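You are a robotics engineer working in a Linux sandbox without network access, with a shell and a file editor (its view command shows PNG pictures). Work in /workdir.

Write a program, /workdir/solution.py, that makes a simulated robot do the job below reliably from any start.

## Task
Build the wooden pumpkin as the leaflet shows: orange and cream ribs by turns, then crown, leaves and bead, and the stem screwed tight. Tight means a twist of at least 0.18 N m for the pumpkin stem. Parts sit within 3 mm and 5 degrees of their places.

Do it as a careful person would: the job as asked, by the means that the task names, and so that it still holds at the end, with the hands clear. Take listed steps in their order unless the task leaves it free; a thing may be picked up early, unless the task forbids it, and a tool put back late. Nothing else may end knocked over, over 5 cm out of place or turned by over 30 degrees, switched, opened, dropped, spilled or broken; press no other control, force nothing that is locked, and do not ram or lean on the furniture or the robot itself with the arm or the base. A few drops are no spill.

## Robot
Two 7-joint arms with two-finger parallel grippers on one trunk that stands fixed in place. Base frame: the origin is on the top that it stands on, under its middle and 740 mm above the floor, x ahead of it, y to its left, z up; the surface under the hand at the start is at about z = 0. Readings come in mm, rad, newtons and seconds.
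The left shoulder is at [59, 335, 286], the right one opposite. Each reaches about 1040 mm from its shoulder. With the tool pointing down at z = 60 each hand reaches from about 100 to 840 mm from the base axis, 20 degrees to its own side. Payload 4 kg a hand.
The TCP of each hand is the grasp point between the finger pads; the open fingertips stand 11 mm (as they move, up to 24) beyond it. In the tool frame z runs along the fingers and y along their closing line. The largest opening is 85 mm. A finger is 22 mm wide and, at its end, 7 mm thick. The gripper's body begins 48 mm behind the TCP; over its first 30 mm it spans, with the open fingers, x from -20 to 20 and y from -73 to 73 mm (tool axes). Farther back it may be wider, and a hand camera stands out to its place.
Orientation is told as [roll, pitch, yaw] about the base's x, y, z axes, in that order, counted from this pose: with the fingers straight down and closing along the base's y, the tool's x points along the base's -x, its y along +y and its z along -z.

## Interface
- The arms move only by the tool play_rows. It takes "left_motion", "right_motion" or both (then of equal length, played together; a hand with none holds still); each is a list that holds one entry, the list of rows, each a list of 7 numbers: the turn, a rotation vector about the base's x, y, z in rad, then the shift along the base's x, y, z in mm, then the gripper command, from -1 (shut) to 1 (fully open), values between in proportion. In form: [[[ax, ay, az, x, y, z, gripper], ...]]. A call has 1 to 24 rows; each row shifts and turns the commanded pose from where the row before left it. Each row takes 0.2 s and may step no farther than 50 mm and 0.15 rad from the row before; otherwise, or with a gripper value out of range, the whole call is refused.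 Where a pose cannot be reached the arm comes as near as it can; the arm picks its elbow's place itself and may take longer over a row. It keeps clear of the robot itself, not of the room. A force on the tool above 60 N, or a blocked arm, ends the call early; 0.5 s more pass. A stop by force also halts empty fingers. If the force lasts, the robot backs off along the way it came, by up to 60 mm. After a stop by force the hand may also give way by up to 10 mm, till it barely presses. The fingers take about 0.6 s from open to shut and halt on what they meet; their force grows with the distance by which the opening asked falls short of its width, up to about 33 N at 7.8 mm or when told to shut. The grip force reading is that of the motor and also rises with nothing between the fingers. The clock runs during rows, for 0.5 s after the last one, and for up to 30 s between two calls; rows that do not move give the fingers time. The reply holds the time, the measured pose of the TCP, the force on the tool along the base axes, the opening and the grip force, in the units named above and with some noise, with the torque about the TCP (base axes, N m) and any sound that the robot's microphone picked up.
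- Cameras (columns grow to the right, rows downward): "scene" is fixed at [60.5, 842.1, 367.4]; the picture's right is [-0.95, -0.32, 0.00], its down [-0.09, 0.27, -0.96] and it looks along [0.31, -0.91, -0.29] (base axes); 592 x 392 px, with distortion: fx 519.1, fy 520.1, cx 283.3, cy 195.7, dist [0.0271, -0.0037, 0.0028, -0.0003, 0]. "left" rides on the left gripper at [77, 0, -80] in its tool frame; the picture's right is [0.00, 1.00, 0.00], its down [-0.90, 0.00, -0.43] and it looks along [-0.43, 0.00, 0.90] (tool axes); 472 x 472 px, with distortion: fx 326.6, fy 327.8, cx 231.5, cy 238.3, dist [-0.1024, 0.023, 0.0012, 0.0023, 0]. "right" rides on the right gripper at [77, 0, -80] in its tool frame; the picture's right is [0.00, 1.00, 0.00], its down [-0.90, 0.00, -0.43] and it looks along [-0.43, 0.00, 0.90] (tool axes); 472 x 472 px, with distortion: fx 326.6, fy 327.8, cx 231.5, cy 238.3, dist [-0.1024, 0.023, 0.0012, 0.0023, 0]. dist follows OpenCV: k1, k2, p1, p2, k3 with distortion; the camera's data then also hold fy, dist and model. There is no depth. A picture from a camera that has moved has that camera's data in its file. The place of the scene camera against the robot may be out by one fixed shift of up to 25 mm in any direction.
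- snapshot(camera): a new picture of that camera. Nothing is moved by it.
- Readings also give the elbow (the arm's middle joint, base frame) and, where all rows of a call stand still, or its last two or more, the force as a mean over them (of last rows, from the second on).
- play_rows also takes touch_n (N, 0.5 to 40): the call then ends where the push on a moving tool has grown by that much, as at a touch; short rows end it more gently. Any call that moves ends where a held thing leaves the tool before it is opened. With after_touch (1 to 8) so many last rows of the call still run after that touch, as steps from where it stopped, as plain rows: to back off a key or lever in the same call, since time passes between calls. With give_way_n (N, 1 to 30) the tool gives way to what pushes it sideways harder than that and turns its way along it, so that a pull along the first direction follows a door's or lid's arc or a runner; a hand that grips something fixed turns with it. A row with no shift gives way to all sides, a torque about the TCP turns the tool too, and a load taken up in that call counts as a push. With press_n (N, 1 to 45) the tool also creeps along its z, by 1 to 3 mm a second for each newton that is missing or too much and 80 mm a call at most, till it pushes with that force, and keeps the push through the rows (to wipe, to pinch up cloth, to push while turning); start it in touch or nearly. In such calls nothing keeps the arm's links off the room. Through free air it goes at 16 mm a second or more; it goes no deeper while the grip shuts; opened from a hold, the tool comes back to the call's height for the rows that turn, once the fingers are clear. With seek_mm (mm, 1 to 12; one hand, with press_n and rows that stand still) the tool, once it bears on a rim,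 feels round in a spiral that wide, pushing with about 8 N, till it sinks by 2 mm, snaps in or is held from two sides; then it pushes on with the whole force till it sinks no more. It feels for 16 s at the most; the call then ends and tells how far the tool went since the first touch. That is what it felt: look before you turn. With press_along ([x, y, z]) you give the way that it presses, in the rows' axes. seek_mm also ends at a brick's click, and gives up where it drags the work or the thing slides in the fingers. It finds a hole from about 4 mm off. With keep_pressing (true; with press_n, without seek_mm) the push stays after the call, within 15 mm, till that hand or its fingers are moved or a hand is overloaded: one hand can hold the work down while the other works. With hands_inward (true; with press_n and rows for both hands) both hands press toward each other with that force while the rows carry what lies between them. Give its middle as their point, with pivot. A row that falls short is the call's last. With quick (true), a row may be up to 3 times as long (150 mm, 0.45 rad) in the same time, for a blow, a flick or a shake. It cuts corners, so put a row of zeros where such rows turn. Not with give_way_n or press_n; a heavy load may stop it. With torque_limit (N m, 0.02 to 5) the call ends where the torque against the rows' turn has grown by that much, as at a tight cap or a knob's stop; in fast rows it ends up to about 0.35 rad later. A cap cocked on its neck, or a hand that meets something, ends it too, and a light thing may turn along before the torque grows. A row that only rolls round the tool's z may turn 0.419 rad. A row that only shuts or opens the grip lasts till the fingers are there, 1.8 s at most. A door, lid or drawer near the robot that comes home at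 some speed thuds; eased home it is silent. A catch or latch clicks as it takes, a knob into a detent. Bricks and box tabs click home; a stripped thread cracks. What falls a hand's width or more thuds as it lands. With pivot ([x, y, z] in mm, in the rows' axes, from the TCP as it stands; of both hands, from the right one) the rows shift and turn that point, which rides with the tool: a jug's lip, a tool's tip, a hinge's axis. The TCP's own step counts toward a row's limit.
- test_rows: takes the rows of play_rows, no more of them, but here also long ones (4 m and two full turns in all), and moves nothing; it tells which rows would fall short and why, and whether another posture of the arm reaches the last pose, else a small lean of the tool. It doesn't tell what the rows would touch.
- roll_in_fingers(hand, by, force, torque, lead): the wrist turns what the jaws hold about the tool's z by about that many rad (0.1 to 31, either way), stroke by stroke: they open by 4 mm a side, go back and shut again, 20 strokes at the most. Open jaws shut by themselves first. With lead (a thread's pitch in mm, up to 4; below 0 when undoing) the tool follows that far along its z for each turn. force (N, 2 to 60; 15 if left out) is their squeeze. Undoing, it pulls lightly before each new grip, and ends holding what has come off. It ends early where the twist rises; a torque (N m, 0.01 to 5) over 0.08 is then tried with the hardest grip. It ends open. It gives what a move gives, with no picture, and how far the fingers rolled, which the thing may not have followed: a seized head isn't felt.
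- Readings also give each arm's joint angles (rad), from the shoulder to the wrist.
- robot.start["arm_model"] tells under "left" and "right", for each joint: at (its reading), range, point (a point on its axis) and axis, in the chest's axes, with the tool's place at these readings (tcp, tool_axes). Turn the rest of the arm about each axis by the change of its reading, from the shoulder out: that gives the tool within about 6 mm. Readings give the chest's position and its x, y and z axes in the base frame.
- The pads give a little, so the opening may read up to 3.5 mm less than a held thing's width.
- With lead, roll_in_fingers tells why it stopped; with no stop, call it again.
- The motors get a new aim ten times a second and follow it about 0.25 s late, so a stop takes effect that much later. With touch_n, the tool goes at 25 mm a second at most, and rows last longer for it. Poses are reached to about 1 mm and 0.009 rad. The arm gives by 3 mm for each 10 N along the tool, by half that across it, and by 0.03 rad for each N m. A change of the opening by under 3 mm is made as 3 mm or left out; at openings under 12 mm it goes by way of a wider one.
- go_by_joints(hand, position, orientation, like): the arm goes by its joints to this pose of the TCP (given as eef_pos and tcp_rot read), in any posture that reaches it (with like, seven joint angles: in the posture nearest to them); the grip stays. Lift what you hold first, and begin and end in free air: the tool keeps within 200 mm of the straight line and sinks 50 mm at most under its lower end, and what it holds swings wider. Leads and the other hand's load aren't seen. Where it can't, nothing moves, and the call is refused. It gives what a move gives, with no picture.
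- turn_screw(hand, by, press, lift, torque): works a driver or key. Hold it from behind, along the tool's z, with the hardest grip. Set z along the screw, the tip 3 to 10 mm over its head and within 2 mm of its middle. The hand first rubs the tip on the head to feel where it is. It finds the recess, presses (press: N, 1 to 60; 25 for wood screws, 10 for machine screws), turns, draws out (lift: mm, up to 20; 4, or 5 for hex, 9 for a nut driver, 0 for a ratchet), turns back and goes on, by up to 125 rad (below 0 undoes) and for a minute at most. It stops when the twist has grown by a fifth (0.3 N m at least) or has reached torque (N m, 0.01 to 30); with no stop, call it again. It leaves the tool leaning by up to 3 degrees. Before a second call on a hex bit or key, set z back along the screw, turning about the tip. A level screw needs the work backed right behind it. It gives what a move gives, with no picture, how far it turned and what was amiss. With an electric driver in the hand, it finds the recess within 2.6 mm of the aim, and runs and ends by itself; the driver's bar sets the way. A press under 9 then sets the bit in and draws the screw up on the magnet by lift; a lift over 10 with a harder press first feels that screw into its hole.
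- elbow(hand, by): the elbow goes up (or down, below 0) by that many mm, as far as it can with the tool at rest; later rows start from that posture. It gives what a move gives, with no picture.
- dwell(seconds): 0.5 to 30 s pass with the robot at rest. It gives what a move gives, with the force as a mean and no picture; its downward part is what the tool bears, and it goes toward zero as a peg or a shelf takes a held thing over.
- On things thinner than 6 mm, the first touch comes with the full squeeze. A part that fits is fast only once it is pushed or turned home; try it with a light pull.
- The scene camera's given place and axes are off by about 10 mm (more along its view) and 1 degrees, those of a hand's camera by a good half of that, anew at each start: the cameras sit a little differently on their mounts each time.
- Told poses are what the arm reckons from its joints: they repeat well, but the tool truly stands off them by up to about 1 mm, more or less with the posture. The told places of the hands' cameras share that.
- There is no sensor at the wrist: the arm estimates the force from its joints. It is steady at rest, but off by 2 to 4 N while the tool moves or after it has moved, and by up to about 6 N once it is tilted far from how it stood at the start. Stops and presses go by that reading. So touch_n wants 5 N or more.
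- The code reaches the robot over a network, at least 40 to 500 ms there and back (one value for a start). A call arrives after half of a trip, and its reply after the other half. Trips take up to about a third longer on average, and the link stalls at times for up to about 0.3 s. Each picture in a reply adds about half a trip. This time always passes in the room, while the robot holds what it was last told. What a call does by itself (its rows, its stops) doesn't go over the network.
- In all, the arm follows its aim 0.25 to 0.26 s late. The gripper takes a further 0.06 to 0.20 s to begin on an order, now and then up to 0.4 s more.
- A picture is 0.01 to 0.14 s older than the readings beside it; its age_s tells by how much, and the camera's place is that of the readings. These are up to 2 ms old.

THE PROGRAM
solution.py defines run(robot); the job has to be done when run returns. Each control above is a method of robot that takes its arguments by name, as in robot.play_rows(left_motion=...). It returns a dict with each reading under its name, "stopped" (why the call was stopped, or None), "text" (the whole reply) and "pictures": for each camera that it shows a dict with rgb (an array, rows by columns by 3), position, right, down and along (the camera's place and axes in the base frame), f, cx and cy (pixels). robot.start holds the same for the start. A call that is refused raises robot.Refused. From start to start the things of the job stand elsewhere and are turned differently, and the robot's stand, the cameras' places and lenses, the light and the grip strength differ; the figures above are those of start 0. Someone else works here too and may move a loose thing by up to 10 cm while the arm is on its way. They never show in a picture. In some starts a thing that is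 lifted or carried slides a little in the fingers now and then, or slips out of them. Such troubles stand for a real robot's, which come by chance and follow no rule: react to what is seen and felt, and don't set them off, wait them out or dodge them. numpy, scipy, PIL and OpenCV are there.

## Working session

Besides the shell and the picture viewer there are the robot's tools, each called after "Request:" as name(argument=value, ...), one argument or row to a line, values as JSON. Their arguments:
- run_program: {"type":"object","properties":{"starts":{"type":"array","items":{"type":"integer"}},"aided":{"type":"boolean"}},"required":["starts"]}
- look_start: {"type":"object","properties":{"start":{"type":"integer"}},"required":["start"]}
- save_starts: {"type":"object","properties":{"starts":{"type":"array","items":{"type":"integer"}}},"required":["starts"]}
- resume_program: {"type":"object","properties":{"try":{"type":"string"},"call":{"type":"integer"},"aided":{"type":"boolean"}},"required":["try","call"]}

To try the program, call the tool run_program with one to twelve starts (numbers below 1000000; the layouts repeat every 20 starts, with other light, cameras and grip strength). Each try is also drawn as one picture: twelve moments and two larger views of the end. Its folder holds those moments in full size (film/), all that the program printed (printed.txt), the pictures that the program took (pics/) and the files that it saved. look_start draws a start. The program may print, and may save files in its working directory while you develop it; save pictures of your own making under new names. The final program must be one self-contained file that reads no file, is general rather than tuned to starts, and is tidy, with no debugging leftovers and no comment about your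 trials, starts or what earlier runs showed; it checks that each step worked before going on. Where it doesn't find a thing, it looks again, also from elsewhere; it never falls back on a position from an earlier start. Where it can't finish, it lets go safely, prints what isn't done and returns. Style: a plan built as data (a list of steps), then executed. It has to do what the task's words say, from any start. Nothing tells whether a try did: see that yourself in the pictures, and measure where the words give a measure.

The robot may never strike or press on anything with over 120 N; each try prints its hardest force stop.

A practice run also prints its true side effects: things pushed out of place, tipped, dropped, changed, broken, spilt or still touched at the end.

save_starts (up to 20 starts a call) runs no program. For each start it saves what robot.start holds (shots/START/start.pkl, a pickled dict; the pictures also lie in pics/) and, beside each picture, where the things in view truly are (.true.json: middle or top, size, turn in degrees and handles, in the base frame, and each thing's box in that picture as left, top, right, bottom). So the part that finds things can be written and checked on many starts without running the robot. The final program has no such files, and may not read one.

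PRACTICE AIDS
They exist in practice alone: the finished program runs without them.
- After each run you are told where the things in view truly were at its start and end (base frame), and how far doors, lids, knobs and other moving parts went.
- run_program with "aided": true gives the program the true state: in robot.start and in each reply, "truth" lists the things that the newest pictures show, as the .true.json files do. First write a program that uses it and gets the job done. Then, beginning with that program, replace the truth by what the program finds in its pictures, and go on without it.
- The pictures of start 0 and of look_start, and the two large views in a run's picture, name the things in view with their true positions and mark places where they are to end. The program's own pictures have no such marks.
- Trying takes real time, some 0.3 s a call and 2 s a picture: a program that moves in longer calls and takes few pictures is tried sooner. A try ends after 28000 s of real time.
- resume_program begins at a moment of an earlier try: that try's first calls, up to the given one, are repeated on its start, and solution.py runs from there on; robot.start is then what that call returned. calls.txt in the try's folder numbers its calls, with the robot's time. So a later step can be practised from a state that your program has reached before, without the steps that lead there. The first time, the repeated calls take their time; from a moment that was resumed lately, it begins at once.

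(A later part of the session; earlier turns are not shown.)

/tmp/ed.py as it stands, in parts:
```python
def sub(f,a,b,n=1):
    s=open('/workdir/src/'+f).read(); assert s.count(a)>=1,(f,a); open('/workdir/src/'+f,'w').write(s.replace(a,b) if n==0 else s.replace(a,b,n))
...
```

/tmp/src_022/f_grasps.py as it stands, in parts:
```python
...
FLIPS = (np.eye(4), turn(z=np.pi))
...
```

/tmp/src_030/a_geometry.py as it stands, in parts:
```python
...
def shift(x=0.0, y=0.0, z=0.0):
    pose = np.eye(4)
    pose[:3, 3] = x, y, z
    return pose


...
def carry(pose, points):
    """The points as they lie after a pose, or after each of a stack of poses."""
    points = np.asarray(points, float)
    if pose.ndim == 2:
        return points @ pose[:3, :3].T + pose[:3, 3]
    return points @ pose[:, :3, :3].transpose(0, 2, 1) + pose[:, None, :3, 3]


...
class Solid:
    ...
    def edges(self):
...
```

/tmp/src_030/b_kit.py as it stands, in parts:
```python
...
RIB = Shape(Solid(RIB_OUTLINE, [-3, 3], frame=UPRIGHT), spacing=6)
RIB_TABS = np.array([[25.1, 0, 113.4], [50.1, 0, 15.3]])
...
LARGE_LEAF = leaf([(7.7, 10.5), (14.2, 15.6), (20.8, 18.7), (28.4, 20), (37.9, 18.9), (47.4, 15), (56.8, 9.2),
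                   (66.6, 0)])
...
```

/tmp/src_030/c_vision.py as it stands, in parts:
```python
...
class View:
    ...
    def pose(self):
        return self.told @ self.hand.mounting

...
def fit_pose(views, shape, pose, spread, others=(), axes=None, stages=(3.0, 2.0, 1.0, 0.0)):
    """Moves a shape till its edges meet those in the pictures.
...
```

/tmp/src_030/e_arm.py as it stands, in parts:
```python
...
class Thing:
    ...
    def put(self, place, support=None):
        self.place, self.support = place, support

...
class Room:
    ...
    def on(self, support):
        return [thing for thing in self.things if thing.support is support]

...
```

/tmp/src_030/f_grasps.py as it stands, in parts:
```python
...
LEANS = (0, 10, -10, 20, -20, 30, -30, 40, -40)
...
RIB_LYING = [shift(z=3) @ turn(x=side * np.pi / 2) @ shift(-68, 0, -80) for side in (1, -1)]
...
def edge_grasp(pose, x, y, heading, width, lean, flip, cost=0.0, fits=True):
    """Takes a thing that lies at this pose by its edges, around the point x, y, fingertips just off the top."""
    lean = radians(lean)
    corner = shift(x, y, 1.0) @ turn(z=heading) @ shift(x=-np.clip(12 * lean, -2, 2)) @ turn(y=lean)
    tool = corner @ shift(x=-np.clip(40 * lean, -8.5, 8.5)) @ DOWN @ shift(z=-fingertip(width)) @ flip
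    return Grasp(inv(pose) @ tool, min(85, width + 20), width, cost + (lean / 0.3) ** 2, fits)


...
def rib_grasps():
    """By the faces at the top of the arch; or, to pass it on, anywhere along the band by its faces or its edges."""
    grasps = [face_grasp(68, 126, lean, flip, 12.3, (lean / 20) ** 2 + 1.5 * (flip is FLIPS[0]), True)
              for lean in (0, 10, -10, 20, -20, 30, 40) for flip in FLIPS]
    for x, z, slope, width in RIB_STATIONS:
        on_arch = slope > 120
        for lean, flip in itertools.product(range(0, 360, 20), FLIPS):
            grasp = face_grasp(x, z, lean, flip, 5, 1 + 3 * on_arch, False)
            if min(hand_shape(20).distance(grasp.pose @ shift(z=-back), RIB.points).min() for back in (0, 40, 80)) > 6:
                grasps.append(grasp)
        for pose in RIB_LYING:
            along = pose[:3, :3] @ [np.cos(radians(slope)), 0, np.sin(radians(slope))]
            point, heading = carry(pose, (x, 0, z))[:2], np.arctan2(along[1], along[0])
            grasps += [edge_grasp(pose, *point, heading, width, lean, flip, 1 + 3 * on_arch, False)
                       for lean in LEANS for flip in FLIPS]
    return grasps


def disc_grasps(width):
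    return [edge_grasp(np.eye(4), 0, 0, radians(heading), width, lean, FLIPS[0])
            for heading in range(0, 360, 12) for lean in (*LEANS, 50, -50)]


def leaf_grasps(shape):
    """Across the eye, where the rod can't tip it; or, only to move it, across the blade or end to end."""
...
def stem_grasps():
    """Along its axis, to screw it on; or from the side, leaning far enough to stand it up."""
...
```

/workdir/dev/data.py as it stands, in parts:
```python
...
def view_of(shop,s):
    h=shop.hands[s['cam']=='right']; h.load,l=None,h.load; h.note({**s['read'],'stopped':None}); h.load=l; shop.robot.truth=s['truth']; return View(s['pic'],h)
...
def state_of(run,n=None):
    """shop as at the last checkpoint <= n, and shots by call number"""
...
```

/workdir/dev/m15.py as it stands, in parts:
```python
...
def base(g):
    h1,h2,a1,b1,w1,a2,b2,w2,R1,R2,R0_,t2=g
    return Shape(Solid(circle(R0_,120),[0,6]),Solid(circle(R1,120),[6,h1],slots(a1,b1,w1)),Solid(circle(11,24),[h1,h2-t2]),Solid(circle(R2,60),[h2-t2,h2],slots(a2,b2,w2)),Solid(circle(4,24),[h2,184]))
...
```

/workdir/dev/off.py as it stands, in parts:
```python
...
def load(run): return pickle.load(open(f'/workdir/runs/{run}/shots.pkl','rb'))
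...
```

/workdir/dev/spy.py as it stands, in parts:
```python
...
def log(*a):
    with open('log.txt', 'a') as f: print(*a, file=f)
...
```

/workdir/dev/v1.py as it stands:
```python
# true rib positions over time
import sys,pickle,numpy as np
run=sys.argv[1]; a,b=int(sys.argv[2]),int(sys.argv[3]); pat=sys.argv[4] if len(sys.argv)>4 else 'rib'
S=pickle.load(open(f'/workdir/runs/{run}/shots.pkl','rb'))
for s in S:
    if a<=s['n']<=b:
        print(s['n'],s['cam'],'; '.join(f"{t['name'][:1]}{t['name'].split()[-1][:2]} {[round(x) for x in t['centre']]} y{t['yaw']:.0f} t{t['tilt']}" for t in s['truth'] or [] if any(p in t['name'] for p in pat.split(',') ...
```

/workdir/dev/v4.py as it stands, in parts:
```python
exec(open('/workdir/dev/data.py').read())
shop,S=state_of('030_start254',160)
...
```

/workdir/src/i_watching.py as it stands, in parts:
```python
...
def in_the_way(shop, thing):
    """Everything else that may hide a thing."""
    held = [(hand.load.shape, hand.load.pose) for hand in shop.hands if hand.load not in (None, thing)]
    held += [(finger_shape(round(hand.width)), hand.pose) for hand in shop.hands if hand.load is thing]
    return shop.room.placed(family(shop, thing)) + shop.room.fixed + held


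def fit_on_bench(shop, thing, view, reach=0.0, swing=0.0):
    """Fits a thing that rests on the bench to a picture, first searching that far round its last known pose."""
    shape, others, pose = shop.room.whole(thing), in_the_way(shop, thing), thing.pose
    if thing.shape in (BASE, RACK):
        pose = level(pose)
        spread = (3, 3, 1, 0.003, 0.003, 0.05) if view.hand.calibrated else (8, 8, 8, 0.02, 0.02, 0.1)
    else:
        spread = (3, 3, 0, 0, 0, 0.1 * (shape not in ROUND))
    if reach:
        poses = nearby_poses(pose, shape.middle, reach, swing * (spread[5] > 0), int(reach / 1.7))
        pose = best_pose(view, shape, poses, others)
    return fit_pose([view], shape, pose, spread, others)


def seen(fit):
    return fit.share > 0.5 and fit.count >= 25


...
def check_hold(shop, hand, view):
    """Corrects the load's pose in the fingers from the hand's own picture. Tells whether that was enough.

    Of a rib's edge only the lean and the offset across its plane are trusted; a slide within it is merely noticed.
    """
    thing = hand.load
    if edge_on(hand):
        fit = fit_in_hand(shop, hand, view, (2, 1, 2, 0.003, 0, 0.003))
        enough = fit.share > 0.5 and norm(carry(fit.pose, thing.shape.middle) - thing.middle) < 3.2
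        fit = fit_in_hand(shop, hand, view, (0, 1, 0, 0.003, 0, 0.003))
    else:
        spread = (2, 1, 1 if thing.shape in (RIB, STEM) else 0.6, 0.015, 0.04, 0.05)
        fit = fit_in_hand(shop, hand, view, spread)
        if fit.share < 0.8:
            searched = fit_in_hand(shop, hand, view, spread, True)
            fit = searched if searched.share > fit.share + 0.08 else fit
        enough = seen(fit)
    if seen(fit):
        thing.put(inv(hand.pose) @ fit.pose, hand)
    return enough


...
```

View /tmp/a.png

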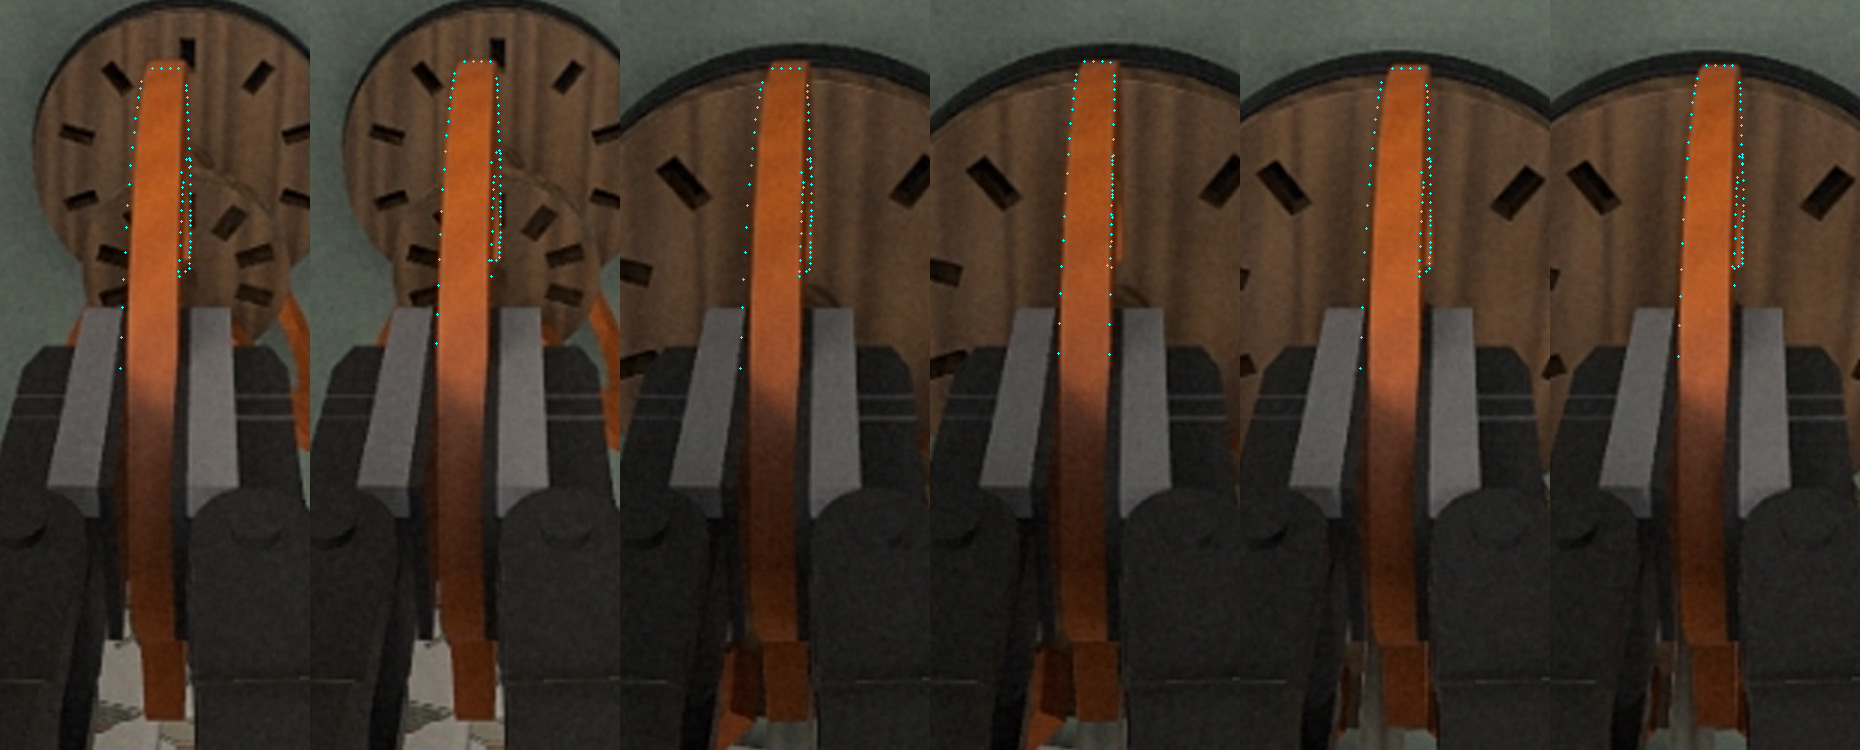

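```bash
cd /workdir; for p in "259:orange rib 3" "259:orange rib 5" "255:orange rib 5" "247:cream rib 3"; do r=${p%%:*}; t=${p#*:}; echo == $p; awk -v t="$t" 'index($0,t)==1 && /to base/ {buf=""} {buf=buf "\n" $0} /does not go in/ && index($0,t) {print buf; exit}' runs/030_start$r/log.txt | grep -E "hold|sink|pads" | cut -c4-170 | sed 's/width [0-9.]* //; s/hold [a-z]* rib .//' | head -12; done; python - <<'E'
import re,glob,numpy as np
A=[]
for f in glob.glob('/workdir/runs/0[23][70]_*/log.txt'):
    for l in open(f):
        m=re.match(r'\s+hold \w+ rib \d (\S+) (\d+) \[(.*?)\] \[(.*?)\] width (\S+)',l)
        if m and float(m[5])<8:
            t=np.array(m[3].split(),float); r=np.array(m[4].split(),float)
            if abs(r[1])<1e-6 and t[0]==0 and t[2]==0: A.append([t[1],r[0],r[2]])
A=np.abs(A); print(len(A),np.quantile(A,[.5,.9,.97,.99,1],axis=0))
E
```

```text
== 259:orange rib 3
 0.92 46 [ 1.37  0.98 -0.59] [ 0.18  0.   -3.6 ] TRUE [-1.4   0.26  4.73] tilt 1 (mine 0.7) yaw -51.0 (mine -50.9)
 0.84 41 [-0.    0.98  0.  ] [ 0.14 -0.   -3.11] TRUE [-0.03  0.26  4.14] tilt 1 (mine 0.7) yaw -51.0 (mine -50.9)
 0.95 40 [ 0.35 -0.54  2.13] [-0.   -0.   -0.07] TRUE [-0.46  0.63  1.42] tilt 0 (mine 0.4) yaw -51.0 (mine -50.4)
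 0.8 32 [ 0.   -0.55 -0.  ] [-0.28 -0.   -0.  ] TRUE [-0.1   0.62  3.56] tilt 0 (mine 0.4) yaw -51.0 (mine -50.4)
   sink to -5 [-1.2  -0.22  8.54 -0.72  0.14  8.66] [ 1.3 -2.1 -0.7] True
 0.98 106 [-1.22  0.99  2.48] [-0. 15.  0.] TRUE [ 0.2  -1.1   0.75] tilt 1 (mine 0.5) yaw -51.0 (mine -50.5)
side pads 0.74 34 [-0.77  0.99 -0.58]
 0.95 39 [ 0.44 -0.19 -1.23] [ 0.19 -0.   -0.08] TRUE [-0.27  0.05  1.74] tilt 2 (mine 1.4) yaw -51.0 (mine -50.6)
 0.88 36 [ 0.   -0.18  0.  ] [ 0.29  0.   -0.13] TRUE [0.17 0.04 0.51] tilt 2 (mine 1.4) yaw -51.0 (mine -50.6)
   sink to -5 [ 0.58  0.    7.76  0.57 -0.09  7.76] [ 2.2 -1.1 -1.4] True
 0.93 43 [ 0.28  0.48 -1.24] [-0.66  0.    0.8 ] TRUE [-0.89  0.24  1.66] tilt 2 (mine 1.3) yaw -51.0 (mine -50.5)
 0.87 40 [-0.    0.48  0.  ] [-0.6  -0.    1.22] TRUE [-0.61  0.25  0.42] tilt 2 (mine 1.3) yaw -51.0 (mine -50.6)
== 259:orange rib 5
 0.9 53 [-0.71 -0.34 -1.4 ] [ 5.61  0.   -1.33] TRUE [-0.07 -0.25 -0.81] tilt 2 (mine 0.0) yaw -51.0 (mine -51.2)
 0.83 48 [-0.   -0.33 -0.  ] [ 6.2   0.   -2.27] TRUE [-0.78 -0.26 -2.21] tilt 2 (mine 0.1) yaw -51.0 (mine -51.2)
 0.91 53 [-0.62  0.34 -1.  ] [0.44 0.   0.47] TRUE [ 0.06  0.91 -0.88] tilt 2 (mine 0.2) yaw -51.0 (mine -51.2)
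 0.86 48 [0.   0.34 0.  ] [ 0.67 -0.   -0.15] TRUE [-0.57  0.91 -1.87] tilt 2 (mine 0.2) yaw -51.0 (mine -51.2)
   sink to -5 [ 0.66  0.05  6.15  0.75 -0.28  6.18] [1.3 0.1 1.7] True
   sink to wiggle [ 0.69  0.31 -3.53  1.18  0.08 -3.4 ] [ 1.8 -0.8  4.5] True
 0.92 131 [-2.83  0.92 -4.08] [-0.   12.95  0.  ] TRUE [-0.01 -0.63  0.86] tilt 1 (mine 0.2) yaw -51.0 (mine -50.7)
side pads 0.76 37 [-1.15  0.92 -0.94]
 0.95 57 [ 0.22 -0.02 -0.95] [-1.11 -0.    3.24] TRUE [-0.44  0.36  1.47] tilt 1 (mine 0.6) yaw -51.0 (mine -51.1)
 0.97 57 [0.   0.02 0.  ] [-0.67  0.    2.59] TRUE [-0.21  0.34  0.52] tilt 1 (mine 0.6) yaw -51.0 (mine -51.1)
   sink to -5 [ 0.4  -0.36  5.86 -0.    0.06  5.76] [-0.3  0.2  3.1] True
   sink to wiggle [ 0.17 -0.22  5.46 -0.23  0.23  5.36] [-0.8  1.   6.2] True
== 255:orange rib 5
 0.98 58 [ 1.46  0.38 -1.43] [-6.94 -0.   -4.65] TRUE [-0.54 -0.69  1.54] tilt 1 (mine 0.8) yaw -79.0 (mine -78.4)
 0.91 53 [0.   0.34 0.  ] [-7.79  0.   -4.42] TRUE [ 0.93 -0.69  0.11] tilt 1 (mine 0.8) yaw -79.0 (mine -78.4)
 0.98 57 [ 1.86 -0.2  -1.57] [ 1.41  0.   -1.71] TRUE [-1.61 -0.15  2.45] tilt 1 (mine 0.3) yaw -79.0 (mine -78.9)
 0.93 62 [-0.   -0.28  0.  ] [ 0.1   0.   -2.14] TRUE [ 0.26 -0.14  0.88] tilt 1 (mine 0.3) yaw -79.0 (mine -78.8)
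   sink to -5 [-0.33 -0.08  6.52 -0.4  -0.6   6.5 ] [-0.3  0.7 -0.4] True
   sink to wiggle [0.66 0.75 5.92 0.39 0.06 5.85] [-0.2 -0.6  1.5] True
   sink to wiggle [1.43 0.82 5.64 1.36 0.02 5.63] [-0.5 -1.8  3.6] True
 0.91 127 [ 0.15  0.13 -0.24] [  0.   -21.62   0.  ] TRUE [-0.12 -1.05 -0.03] tilt 1 (mine 1.1) yaw -180.0 (mine -179.3)
side pads 0.94 46 [0.5  0.13 0.36]
 0.99 66 [ 2.32 -0.02 -1.18] [ 0.54 -0.   -0.53] TRUE [-1.53 -0.78  2.6 ] tilt 2 (mine 1.4) yaw -79.0 (mine -78.5)
 0.9 60 [ 0.   -0.11 -0.  ] [-0.67 -0.   -1.24] TRUE [ 0.79 -0.75  1.43] tilt 2 (mine 1.4) yaw -79.0 (mine -78.4)
   sink to -5 [ 0.48  0.78 10.02  0.96  0.54 10.15] [-1.2 -0.7 -0.9] True
== 247:cream rib 3
 0.77 71 [-0.49  0.33  1.3 ] [ 2.52 -0.    3.  ] TRUE [ 1.45 -0.58 -0.66] tilt 2 (mine 0.3) yaw 146.0 (mine 145.8)
 0.71 66 [ 0.    0.23 -0.  ] [ 1.72 -0.    2.72] TRUE [ 0.97 -0.52  0.64] tilt 2 (mine 0.3) yaw 146.0 (mine 145.8)
 0.89 54 [-0.7   0.52  1.32] [-0.69 -0.    0.46] TRUE [ 1.72 -1.71 -0.49] tilt 2 (mine 0.3) yaw 146.0 (mine 145.8)
 0.77 46 [0.   0.41 0.  ] [-1.49  0.    0.37] TRUE [ 1.02 -1.63  0.84] tilt 2 (mine 0.4) yaw 146.0 (mine 145.8)
   sink to -5 [-0.16  0.27  8.48 -0.74  0.53  8.34] [0.8 0.1 1.6] True
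 0.94 134 [-0.91 -1.29 -0.06] [-0.   18.27  0.  ] TRUE [1.14 1.13 0.83] tilt 2 (mine 1.1) yaw 0.0 (mine -0.1)
side pads 0.98 49 [-0.33 -1.29 -0.19]
 1.0 48 [ 0.11 -0.07  0.94] [-20.    -0.    -3.21] TRUE [ 0.46 -2.56 -0.55] tilt 1 (mine 1.4) yaw 146.0 (mine 146.2)
 0.96 53 [ 0.   -0.11 -0.  ] [-20.39  -0.    -3.88] TRUE [ 0.57 -2.53  0.39] tilt 1 (mine 1.4) yaw 146.0 (mine 146.2)
   sink to -5 [ 0.16  0.13  8.85 -0.03  0.67  8.81] [3.  0.3 1.9] True
 1.0 53 [0.55 0.44 0.69] [-1.14  0.   -0.54] TRUE [-0.26 -2.56  0.33] tilt 1 (mine 0.3) yaw 146.0 (mine 146.0)
 0.96 52 [0.   0.42 0.  ] [-1.15 -0.   -0.73] TRUE [ 0.29 -2.54  1.01] tilt 1 (mine 0.3) yaw 146.0 (mine 146.0)
569 [[ 0.21    0.81    0.83  ]
 [ 0.61    3.996   3.182 ]
 [ 0.8796  7.8772  6.6808]
 [ 1.01   10.582  11.8496]
 [ 1.43   20.39   30.91  ]]
```

```bash
cd /workdir; for p in "259:orange rib 3" "259:orange rib 5" "255:orange rib 5"; do r=${p%%:*}; t=${p#*:}; echo == $p; awk -v t="$t" 'index($0,t)==1 && /to base/ {buf=""} {buf=buf "\n" $0} /does not go in/ && index($0,t) {print buf; exit}' runs/030_start$r/log.txt | grep -E "to base|sink|SOUND|STOP" | cut -c1-170 | sed 's/ *sink to//; s/True//' | head -24; done; grep -E "sits|mounting" runs/030_start259/log.txt | cut -c1-150 | head -9;  python dev/v1.py 030_start259 215 330 "orange rib,base" | cut -c1-200 | awk 'NR%3==1'
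```

```text
== 259:orange rib 3
orange rib 3 right cost 1.41 to base call 215 t 433.9 cpu 78
 -5 [-1.2  -0.22  8.54 -0.72  0.14  8.66] [ 1.3 -2.1 -0.7] 
 -5 [ 0.58  0.    7.76  0.57 -0.09  7.76] [ 2.2 -1.1 -1.4] 
 -5 [ 0.29  1.48 10.33  0.17  1.41 10.3 ] [ 1.8  0.5 -1. ] 
 -5 [ 0.76 -1.23  7.43  0.76 -0.92  7.44] [1.9 1.4 0.2] 
 wiggle [ 1.4  -0.46  7.24  1.4  -0.15  7.24] [1.4 0.1 5.6] 
 wiggle [ 1.61 -0.39  7.06  1.81  0.26  7.11] [ 2.  -0.3  5.9] 
 -5 [ 0.29 -0.74  7.84  0.25 -0.6   7.83] [ 0.6  0.  -0.1] 
 -5 [-1.41  0.05 10.14 -1.3   0.22 10.17] [ 0.8 -0.1  1.2] 
 -5 [-1.82  1.24 10.3  -1.69  1.26 10.34] [ 1.2 -0.8  0.9] 
 -5 [ 1.03 -0.97  7.46  1.03 -0.28  7.46] [ 1.6  0.9 -0.1] 
 wiggle [ 1.9  -0.3   6.67  2.6   0.1   6.85] [ 2.1 -0.1  5.1] 
 wiggle [ 2.43 -0.16  6.33  3.23  0.49  6.54] [ 2.6 -1.3  4.8] 
 -5 [1.4  2.05 9.14 1.42 1.43 9.15] [ 0.8 -0.6 -0.2] 
 -5 [-0.48 -0.62  9.09 -0.51 -1.36  9.08] [ 0.7  0.4 -0.1] 
== 259:orange rib 5
orange rib 5 left cost 2.04 to base call 468 t 852.7 cpu 107
 -5 [ 0.66  0.05  6.15  0.75 -0.28  6.18] [1.3 0.1 1.7] 
 wiggle [ 0.69  0.31 -3.53  1.18  0.08 -3.4 ] [ 1.8 -0.8  4.5] 
 -5 [ 0.4  -0.36  5.86 -0.    0.06  5.76] [-0.3  0.2  3.1] 
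 wiggle [ 0.17 -0.22  5.46 -0.23  0.23  5.36] [-0.8  1.   6.2] 
 wiggle [-0.13 -0.25  5.21 -0.63  0.2   5.08] [-1.4  1.2  3.3] 
 -5 [-0.08  0.87  4.88 -0.59  0.89  4.76] [ 0.4 -0.9  3.4] 
 wiggle [-0.08  0.87  4.78 -0.58  0.89  4.66] [-0.2 -1.   5. ] 
 wiggle [-0.14  0.79  4.58 -0.65  0.82  4.46] [-1.2  0.6  4.9] 
 -5 [ 0.91 -1.22  8.54  1.1  -1.18  8.59] [ 2.  -1.   1.1] 
 -5 [ 2.04 -0.19  4.97  2.54 -0.07  5.1 ] [ 4.  -3.   1.5] 
 wiggle [ 2.57 -0.18  3.95  3.75  0.13  4.26] [ 2.7 -2.7  3.9] 
 wiggle [ 4.06 -0.13  3.13  5.54 -0.07  3.51] [ 2.5 -2.6  5.4] 
 -5 [-0.57 -0.85  6.59  0.05 -0.56  6.75] [ 0.4 -1.   1.1] 
 wiggle [ 0.63 -0.91  5.67  1.74 -0.87  5.96] [ 2.7 -2.5  5.8] 
 wiggle [ 1.27 -0.66  4.89  2.77 -0.88  5.29] [ 2.3 -0.3  3.9] 
 -5 [-0.85  1.12  5.17 -0.91  1.46  5.15] [ 0.4 -1.3  0.8] 
 wiggle [0.36 1.25 4.15 0.98 1.38 4.31] [ 2.8 -1.   4. ] 
 wiggle [1.37 1.11 3.22 2.29 1.14 3.46] [ 3.5 -0.8  6. ] 
 -5 [ 3.26 -1.    4.93  3.42 -0.62  4.97] [2.3 0.1 3.3] 
 wiggle [ 3.39 -1.18  4.92  3.35 -0.84  4.91] [ 3.9 -0.2  5.2] 
 wiggle [ 4.42 -1.27  3.95  4.77 -0.74  4.05] [ 4.6 -5.4  4.8] 
 -5 [2.73 1.2  4.82 2.65 0.87 4.8 ] [ 1.8 -1.7  3.2] 
 wiggle [2.98 1.22 4.41 3.38 0.88 4.52] [ 3.3 -1.6  5. ] 
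== 255:orange rib 5
orange rib 5 right cost 1.33 to base call 428 t 947.9 cpu 135
 -5 [-0.33 -0.08  6.52 -0.4  -0.6   6.5 ] [-0.3  0.7 -0.4] 
 wiggle [0.66 0.75 5.92 0.39 0.06 5.85] [-0.2 -0.6  1.5] 
 wiggle [1.43 0.82 5.64 1.36 0.02 5.63] [-0.5 -1.8  3.6] 
 -5 [ 0.48  0.78 10.02  0.96  0.54 10.15] [-1.2 -0.7 -0.9] 
 -5 [-0.82  0.21  6.8  -0.8  -0.28  6.81] [ 0.2 -0.2 -0.4] 
 wiggle [0.01 0.99 5.99 0.52 0.32 6.13] [-0.5 -2.4  3.8] 
 wiggle [0.37 0.96 5.71 1.08 0.22 5.9 ] [-1.9 -2.8  4.4] 
 -5 [ 0.5  -0.95  6.06  0.83 -1.03  6.15] [-0.7  0.2 -0.7] 
 wiggle [ 1.42 -0.23  5.99  1.06 -0.48  5.89] [-0.2 -2.7  2.9] 
 wiggle [ 1.79 -0.15  5.7   1.62 -0.42  5.66] [-0.7 -2.8  5.3] 
 -5 [ 2.04  0.12 12.76  1.73 -0.08 12.69] [1.1 1.1 0.5] 
 -5 [-1.82 -0.14  8.9  -1.98 -0.36  8.86] [-0.4  0.3 -0.2] 
 -5 [ 1.73 -1.03  9.95  1.15 -1.07  9.8 ] [ 0.5  0.8 -0.4] 
 -5 [ 1.96  1.22 10.15  1.46  1.2  10.02] [-0.2  0.1  0. ] 
 -5 [-0.67 -0.97  7.15 -1.14 -0.92  7.03] [ 0.  -0.9  0.3] 
 wiggle [ 0.06 -0.4   6.76 -0.41 -0.35  6.64] [-0.3 -2.4  3.8] 
 wiggle [ 0.77 -0.6   6.38  0.49 -0.4   6.31] [ 0.1 -3.5  4.4] 
   mounting [-0.88 -0.08  6.  ] [ 3.84  2.98 -9.27] 0.3887212880322447
   mounting [-2.3   1.21 -4.1 ] [-3.52 -1.41 -1.72] 0.3908964962542785
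   sits orange rib 1 0.98 106 [1.03 0.64 1.88] [11.14 -1.33 -8.17] TRUE [ 0.17 -1.18 -0.19] tilt 0 (mine 0.1) yaw -123.0 (mine -122.9)
   sits orange rib 2 0.95 102 [1.01 0.47 1.94] [ 5.88 14.65 -8.88] TRUE [ 0.41 -0.46 -0.57] tilt 0 (mine 0.2) yaw 165.0 (mine 165.1)
   sits orange rib 3 0.99 97 [ 0.67 -0.14  1.04] [-2.34 -4.97  2.97] TRUE [-0.2  -0.41 -0.18] tilt 0 (mine 0.1) yaw 93.0 (mine 92.8)
   sits orange rib 4 0.99 96 [ 0.35 -0.08  0.78] [-1.15 -5.21  3.73] TRUE [-0.48  0.34 -0.11] tilt 0 (mine 0.0) yaw 21.0 (mine 20.8)
   sits orange rib 5 0.99 96 [-0.08 -0.15  0.23] [ -1.86 -25.5    4.42] TRUE [-0.15  0.45 -0.24] tilt 0 (mine 0.2) yaw -51.0 (mine -50.8)
   sits cream rib 1 0.98 104 [ 0.81 -0.03  1.43] [-1.26 36.1   5.41] TRUE [-0.56  0.18 -0.85] tilt 0 (mine 0.2) yaw -159.0 (mine -158.9)
   sits cream rib 2 0.99 98 [1.13 0.53 2.99] [ 9.32 27.82 -9.6 ] TRUE [-0.51 -0.26 -0.76] tilt 0 (mine 0.2) yaw 129.0 (mine 129.6)
219 right pba [473, -16, 92] y165 t0; ori [442, -64, 79] y-120 t1; ori [418, -1, 79] y165 t0; ori [522, -76, 265] y-51 t1; ori [167, -8, 69] y0 t0; ori [167, 34, 69] y0 t0
237 right pba [473, -16, 92] y165 t0; ori [442, -64, 79] y-120 t1; ori [418, -1, 79] y165 t0; ori [511, -60, 99] y-51 t2; ori [167, -8, 69] y0 t0; ori [167, 34, 69] y0 t0
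267 left pba [473, -16, 92] y165 t0; ori [442, -64, 79] y-120 t1; ori [418, -1, 79] y165 t0; ori [520, -76, 118] y-51 t2; ori [167, -8, 69] y0 t0; ori [167, 34, 69] y0 t0
287 right pba [473, -16, 92] y165 t0; ori [442, -64, 79] y-120 t1; ori [418, -1, 79] y165 t0; ori [508, -61, 98] y-50 t2; ori [167, -8, 69] y0 t0; ori [167, 34, 69] y0 t0
314 right pba [473, -16, 92] y165 t0; ori [442, -64, 79] y-120 t1; ori [418, -1, 79] y165 t0; ori [506, -59, 96] y-51 t3; ori [167, -8, 69] y0 t0; ori [167, 34, 69] y0 t0
```

```bash
cd /workdir; for p in "259:orange rib 3" "259:orange rib 5" "255:orange rib 5" "247:cream rib 3"; do r=${p%%:*}; t=${p#*:}; echo == $p; awk -v t="$t" 'index($0,t)==1 && /to base/ {buf=""} {buf=buf "\n" $0} /does not go in/ && index($0,t) {print buf; exit}' runs/030_start$r/log.txt | grep -E "measure base" | cut -c16-170 | head -5; done; python - <<'E'
import pickle,glob,numpy as np
np.set_printoptions(precision=1,suppress=True,linewidth=200)
for f in sorted(glob.glob('/workdir/runs/030_*/states.pkl')):
    ST=pickle.load(open(f,'rb')); T=[(n,np.array(s['things']['base'][0])) for n,s in ST.items() if s['things']['base'][0]]
    t=np.array([1000*np.hypot(*P[:2,2]) for n,P in T]); print(f[-14:-11],np.median(t).round(1),t.max().round(1),T[t.argmax()][0])
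E
```

```text
== 259:orange rib 3
 0.81 494 [-1.04  0.02 -1.42] [1.16 6.1  7.59]
 0.87 300 [-0.16 -0.01  1.36] [17.81  8.83 -2.  ]
 0.87 304 [ 0.11  0.31 -0.45] [ 0.15 -3.42 -1.27]
 0.88 306 [-0.3  -0.13  0.03] [-0.25  1.65  0.35]
 0.88 306 [ 0.03 -0.    0.01] [-0.45 -0.58  0.17]
== 259:orange rib 5
 0.86 609 [ 0.25  0.41 -0.28] [1.8  0.33 4.98]
 0.88 355 [-0.32 -0.16  1.01] [8.82 4.3  1.95]
 0.9 360 [ 0.03 -0.14  0.03] [-0.84 -0.61 -0.98]
 0.89 345 [-0.23  0.01  0.14] [-0.45 -1.18 -0.05]
 0.88 345 [-0.03 -0.01 -0.07] [-0.49  0.69  0.38]
== 255:orange rib 5
 0.8 575 [-0.38  0.62 -0.75] [ 4.82 -2.64 -3.41]
 0.88 359 [ 0.14 -0.1   1.37] [12.32  2.81 -3.94]
 0.87 352 [0.03 0.28 0.08] [ 3.13  0.86 -0.39]
 0.87 342 [-0.17 -0.24  0.09] [-1.68 -0.01  0.6 ]
 0.86 340 [0.04 0.18 0.03] [ 0.1  -0.07 -0.04]
== 247:cream rib 3
 0.78 495 [-0.95 -0.77  0.13] [-4.03 -1.88 -4.14]
 0.73 485 [-0.6   0.14 -0.04] [2.17 1.28 0.63]
 0.75 510 [ 0.53  0.27 -0.24] [ 0.7  -0.75 -0.88]
 0.74 505 [-0.17 -0.02  0.14] [0.46 0.28 0.21]
 0.75 515 [ 0.03 -0.09  0.05] [-0.56 -0.29  0.19]
240 3.7 4.7 429
241 3.3 5.2 390
242 2.9 2.9 127
243 1.2 5.2 358
246 2.1 4.8 342
247 2.0 5.4 840
248 3.1 5.8 1361
253 2.1 5.7 692
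254 3.7 5.5 158
255 2.6 18.4 553
256 2.1 4.8 1085
259 3.0 19.6 327
```

```bash
cd /workdir; export OMP_NUM_THREADS=1
cat > dev/v5.py <<'E'
exec(open('/workdir/dev/data.py').read())
log=lambda *a:None
for run,ns in (('030_start248',(545,550,572,576,643,662,665,721)),('030_start240',(612,615,628,631,634,638)),('030_start243',(1182,)),('030_start255',(1098,1104))):
  for n in ns:
    shop,S=state_of(run,n); n=min(S,key=lambda k:abs(k-n))
    v=view_of(shop,S[n]); f=fit_on_bench(shop,shop.base,v)
    if not seen(f): print(run,n,'base not seen'); continue
    shop.base.put(f.pose); out=[]
    for rib in shop.room.on(shop.base):
        if rib.shape is RIB:
            fit=fit_pose([v],RIB,rib.pose,(1,1,3,.03,.03,.03),in_the_way(shop,rib)); off=inv(rib.pose)@fit.pose
            d=carry(off,RIB.middle)-RIB.middle
            out.append(f"{rib.name[0]}{rib.name[-1]} {fit.share:.2f}/{fit.count} z{d[2]:+.1f} {norm(d[:2]):.1f}")
    print(run[-3:],n,round(norm(v.pose[:3,3]-carry(f.pose,(0,0,100)))),' | '.join(out))
E
timeout 500 python dev/v5.py
```

```text
248 545 354 o1 1.00/73 z+0.8 0.0 | o2 0.51/36 z+2.7 1.3 | o3 0.96/110 z+0.2 0.1 | o4 0.00/0 z+0.0 0.0 | o5 1.00/41 z-0.2 0.2 | c1 0.97/30 z+0.1 0.1 | c2 0.97/117 z+0.9 0.6 | c3 1.00/50 z-0.3 0.2
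030_start248 550 base not seen
248 572 386 o1 0.96/77 z+0.5 0.4 | o2 0.29/2 z-1.1 0.2 | o3 0.00/0 z-0.0 0.0 | o4 1.00/6 z-0.1 0.0 | o5 0.00/0 z-0.0 0.0 | c1 0.92/59 z-0.2 0.2 | c2 0.00/0 z-0.0 0.0 | c3 0.93/57 z+0.2 0.4
248 576 486 o1 1.00/17 z-0.7 0.2 | o2 0.00/0 z+0.0 0.0 | o3 1.00/2 z+0.1 0.2 | o4 0.98/85 z+0.4 0.4 | o5 1.00/1 z-0.0 0.0 | c1 1.00/1 z-0.0 0.1 | c2 0.00/0 z+0.0 0.0 | c3 0.96/73 z-0.3 0.5
248 643 175 o1 0.98/110 z-0.9 0.9 | o2 0.35/7 z-0.1 0.1 | o3 0.99/111 z-1.0 0.6 | o4 0.96/75 z-0.7 0.3 | o5 0.94/75 z-0.7 0.3 | c1 1.00/25 z+0.9 0.3 | c2 0.96/24 z+1.0 0.1 | c3 0.95/97 z-0.6 0.5 | c4 0.97/99 z-0.4 0.2 | c5 1.00/36 z+0.5 0.1
248 662 402 o1 0.97/30 z+0.8 0.1 | o2 0.93/63 z+1.0 1.0 | o3 0.93/101 z+0.6 0.9 | o4 0.98/48 z-1.0 0.6 | o5 1.00/26 z-0.0 0.1 | c1 0.86/18 z+0.3 0.3 | c2 0.95/123 z+0.5 0.4 | c3 1.00/3 z-0.3 0.0 | c4 0.94/98 z+0.4 0.7 | c5 0.95/19 z+1.1 1.7
248 665 206 o1 0.00/0 z+0.0 0.0 | o2 0.00/0 z+0.0 0.0 | o3 0.92/59 z+0.0 0.2 | o4 0.00/0 z+0.0 0.0 | o5 0.00/0 z+0.0 0.0 | c1 0.00/0 z+0.0 0.0 | c2 0.00/0 z+0.0 0.0 | c3 0.00/0 z+0.0 0.0 | c4 1.00/13 z-0.1 0.0 | c5 0.00/0 z+0.0 0.0
248 721 407 o1 1.00/39 z+0.2 0.2 | o2 1.00/33 z+0.9 1.2 | o3 0.92/117 z+0.8 0.6 | o4 0.00/0 z+0.0 0.0 | o5 0.94/33 z-0.3 0.1 | c1 0.96/75 z+0.3 0.5 | c2 1.00/20 z-1.2 0.3 | c3 0.88/29 z-0.5 0.4 | c4 0.93/66 z-0.1 0.3 | c5 0.86/36 z-0.2 0.7
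240 612 310 o1 0.93/109 z-0.9 0.6 | o2 0.71/56 z-1.0 0.9 | o3 0.00/0 z+0.0 0.0 | o4 0.97/127 z-1.2 0.7 | o5 1.00/91 z-1.7 0.7 | c1 0.00/0 z+0.0 0.0 | c2 0.96/100 z-0.2 0.4 | c3 0.86/83 z-0.1 0.5 | c4 0.95/40 z-0.5 0.3 | c5 0.96/112 z+0.6 0.3
240 615 232 o1 0.94/17 z-0.0 0.5 | o2 0.85/39 z+0.5 0.2 | o3 0.89/109 z+0.7 1.6 | o4 0.64/16 z-0.3 0.3 | o5 0.93/14 z+0.5 0.2 | c1 0.79/85 z+0.2 0.3 | c2 0.70/23 z-0.0 0.1 | c3 0.83/5 z+0.9 0.3 | c4 0.86/100 z+1.0 1.0 | c5 0.00/0 z+0.0 0.0
240 628 310 o1 0.97/121 z-0.4 0.1 | o2 0.19/11 z+1.1 0.6 | o3 0.91/96 z-0.9 0.8 | o4 0.92/85 z-1.8 0.8 | o5 0.96/105 z-0.2 0.2 | c1 0.54/50 z-0.7 0.4 | c2 0.90/63 z-0.3 0.2 | c3 0.99/108 z-0.6 1.1 | c4 0.99/122 z+0.7 0.4 | c5 0.84/89 z+0.5 0.4
240 631 279 o1 1.00/38 z-0.3 0.1 | o2 0.76/100 z-0.5 0.3 | o3 0.77/75 z+0.7 1.1 | o4 0.90/45 z-0.1 0.3 | o5 0.76/38 z-0.0 0.3 | c1 0.76/99 z-0.1 0.4 | c2 0.78/88 z+0.9 1.7 | c3 0.74/40 z-0.0 0.4 | c4 0.83/25 z+0.5 0.2 | c5 0.88/36 z-0.1 0.5
240 634 308 o1 1.00/93 z-0.9 0.6 | o2 0.78/101 z-1.5 0.4 | o3 0.54/49 z+2.2 1.3 | o4 0.91/120 z+0.2 0.3 | o5 1.00/42 z-0.2 0.5 | c1 0.66/75 z-1.0 0.3 | c2 0.90/94 z+1.2 0.4 | c3 0.91/104 z+1.2 0.8 | c4 0.80/60 z+0.2 0.4 | c5 0.88/68 z-0.4 0.2
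240 638 270 o1 0.94/67 z-0.5 0.7 | o2 0.43/36 z-2.1 1.2 | o3 0.62/42 z-0.2 1.0 | o4 0.97/117 z-0.5 0.4 | o5 0.98/93 z-1.4 1.3 | c1 0.23/11 z-4.1 0.5 | c2 0.94/88 z-1.9 0.8 | c3 0.96/87 z+0.5 0.3 | c4 0.98/89 z-0.4 0.2 | c5 0.98/108 z+0.1 0.2
243 1182 445 o1 0.97/33 z+0.0 0.3 | o2 0.95/18 z-1.3 0.4 | o3 0.96/55 z-0.1 0.3 | o4 0.99/89 z-0.3 1.7 | o5 0.93/41 z-0.1 0.6 | c1 0.88/86 z+0.7 0.9 | c2 0.86/18 z+0.1 0.3 | c3 0.87/40 z+0.2 0.8 | c4 0.88/7 z-0.1 0.1 | c5 0.89/88 z+0.3 0.4
255 1098 297 o1 1.00/49 z+0.5 0.3 | o2 0.90/9 z+0.6 0.3 | o3 0.90/53 z-0.0 0.1 | o4 0.83/72 z+0.4 0.9 | o5 0.96/64 z-1.2 1.1 | c1 1.00/17 z+0.6 0.5 | c2 0.81/52 z+1.7 0.1 | c3 0.88/82 z+0.8 0.7 | c4 1.00/29 z+0.2 0.2 | c5 0.84/32 z-0.7 0.5
255 1104 413 o1 0.97/120 z+0.1 0.2 | o2 0.97/38 z-0.4 0.7 | o3 0.00/0 z-0.0 0.0 | o4 1.00/30 z-0.3 0.4 | o5 0.94/103 z-0.0 0.5 | c1 0.81/25 z+0.3 0.0 | c2 0.97/31 z-0.6 0.1 | c3 1.00/67 z+1.0 1.0 | c4 0.90/88 z+0.5 0.5 | c5 0.98/92 z+0.6 1.4
```

```bash
cd /workdir; sed -n 55,94p src/e_arm.py; cat dev/t7.py; cat dev/stub.py | head -20
```

```text
        flange = poses[:, :3, 3] - 200 * poses[:, :3, 2]
        spans = [(self.shoulder, elbow, 8), (elbow, wrist, 6), (wrist, flange, 3)]
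        return poses, np.stack([a + (b - a) * k / n for a, b, n in spans for k in range(1, n + 1)], 1)


LINK_RADII = np.array([52.0] * 7 + [60.0] + [50.0] * 5 + [52.0] + [42.0] * 3)
NO_POINTS = np.zeros((0, 3))

# What is around an arm: shapes with their poses, and the links of the other arm.
Around = namedtuple("Around", "shapes links")


class Thing:
    """Something on the bench. Its place is its pose on its support: the bench (None), a thing or a hand."""

    def __init__(self, name, shape, colours, grasps=(), restings=(np.eye(4),)):
        self.name, self.shape, self.colours, self.grasps, self.restings = name, shape, colours, grasps, restings
        self.place = self.support = self.seat = None
        self.misses = 0

    def put(self, place, support=None):
        self.place, self.support = place, support

    @property
    def pose(self):
        if self.place is None or self.support is None:
            return self.place
        return None if self.support.pose is None else self.support.pose @ self.place

    @property
    def middle(self):
        return carry(self.pose, self.shape.middle)


class Room:
    """What the arms must keep clear of."""

    def __init__(self, arms, things):
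        self.things = things
        self.fixed = [(TRUNK, np.eye(4))] + [(Shape(Solid(circle(49, 16), [0, arm.shoulder[2] + 50])),
exec(open('/workdir/dev/falls.py').read())
log=lambda *a:print('   ',*a) if 'anyhow' in a[0] else None
ims=[]
for f in falls('026*',''):
    if str(f[2]) not in sys.argv[1:]: continue
    shop,part,views,looks=replay(f,3)
    votes=[strays(shop,part,v,k>0) for k,v in enumerate(views)]; cells=SPACE+looks[-1][1]*(1,1,0)
    score,poses=loose_poses(filled(views,votes,cells),cells[0,0,0],part.shape)
    ok=settle_anyhow(shop,part,views[1:],poses)
    print(f[:3],round(score,2),ok,part.middle,true_offset(shop,None,part.pose,part),flush=True)
    for v in views: ims.append(crop(v,part.middle if ok else looks[-1][1],100,2,[(part.shape,part.pose)]))
cv2.imwrite('/tmp/a.png',tile(ims,3))


# ---- dev only: coarse poses from the truth
def truth_poses(T):
    out = {}
    for col in ('orange', 'cream'):
        r = [t for t in T if t['name'] == col + ' rib' and t['foot_top_z'][0] == 5 and t['tilt'] == 0]
        if len(r) == 5: out[col + ' rack'] = flat(*np.mean([t['centre'][:2] for t in r], 0), radians(r[0]['yaw'])) @ shift(-58)
    for t in T:
        P = flat(*t['centre'][:2], radians(t['yaw'])); n = t['name']
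        if n == 'pumpkin base': out['base'] = P
        if n == 'crown disc': out['crown'] = P
        if n == 'wooden bead': out['bead'] = P
        if n == 'large leaf': out['large leaf'] = P @ shift(-26.5)
        if n == 'small leaf': out['small leaf'] = P @ shift(-18.5)
        if n == 'leaflet': out['leaflet'] = P @ turn(z=np.pi / 2) @ shift(-96.5)
        if n == 'pumpkin stem': out['stem'] = P @ turn(z=-np.pi / 2) @ shift(z=13) @ turn(y=radians(94)) @ shift(z=-22.5)
    return out

def first_look(shop):
```

```bash
cd /workdir; cat > /tmp/e1.py <<'E'
exec(open('/workdir/dev/ed.py').read())
sub('i_watching.py','''        spread = (3, 3, 1, 0.003, 0.003, 0.05) if view.hand.calibrated''','''        spread = (3, 3, 1, 0, 0, 0.05) if view.hand.calibrated''')
sub('i_watching.py','''    Of a rib's edge only the lean and the offset across its plane are trusted; a slide within it is merely noticed.''','''    Of a rib's edge only the offset across its plane is trusted; a slide within that plane is merely noticed.''')
sub('i_watching.py','(2, 1, 2, 0.003, 0, 0.003)','(2, 1, 2, 0, 0, 0)')
sub('i_watching.py','(0, 1, 0, 0.003, 0, 0.003)','(0, 1, 0, 0, 0, 0)')
sub('f_grasps.py','''    """By the faces at the top of the arch; or, to pass it on, anywhere along the band by its faces or its edges."""''','''    """By the faces at the top of the arch; or, to pass it on, anywhere along the band by its faces or its edges.

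    Not by the edges at its two ends, where a finger would ride up the bevel of a tab.
    """''')
sub('f_grasps.py','''        for pose in RIB_LYING:
            along''','''        for pose in RIB_LYING * (x > RIB_TABS[:, 0].max()):
            along''')
sub('f_grasps.py','''def disc_grasps(width):
    return [edge_grasp(np.eye(4), 0, 0, radians(heading), width, lean, FLIPS[0])
            for heading in range(0, 360, 12) for lean in (*LEANS, 50, -50)]
''','''def also_higher(grasps):
    """These grasps, and the same a little higher up, for a part that lies on top of something."""
    return grasps + [grasp._replace(pose=shift(z=3) @ grasp.pose, cost=grasp.cost + 4) for grasp in grasps[::2]]


def disc_grasps(width):
    return also_higher([edge_grasp(np.eye(4), 0, 0, radians(heading), width, lean, FLIPS[0])
                        for heading in range(0, 360, 12) for lean in (*LEANS, 50, -50)])
''')
E
grep -n "def sub" -A8 dev/ed.py; python - <<'E'
exec(open('/workdir/dev/off.py').read())
print(len(rib_grasps()),len(disc_grasps(66)),len(leaf_grasps(LARGE_LEAF)),len(stem_grasps()))
E
```

```text
1:def sub(f,a,b,n=1):
2-    s=open('/workdir/src/'+f).read(); assert s.count(a)>=1,(f,a); open('/workdir/src/'+f,'w').write(s.replace(a,b) if n==0 else s.replace(a,b,n))
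3-def between(f,a,b,new):
4-    s=open('/workdir/src/'+f).read(); i=s.index(a); j=len(s) if b is None else s.index(b,i+1); open('/workdir/src/'+f,'w').write(s[:i]+new+s[j:])
535 330 36 32
```

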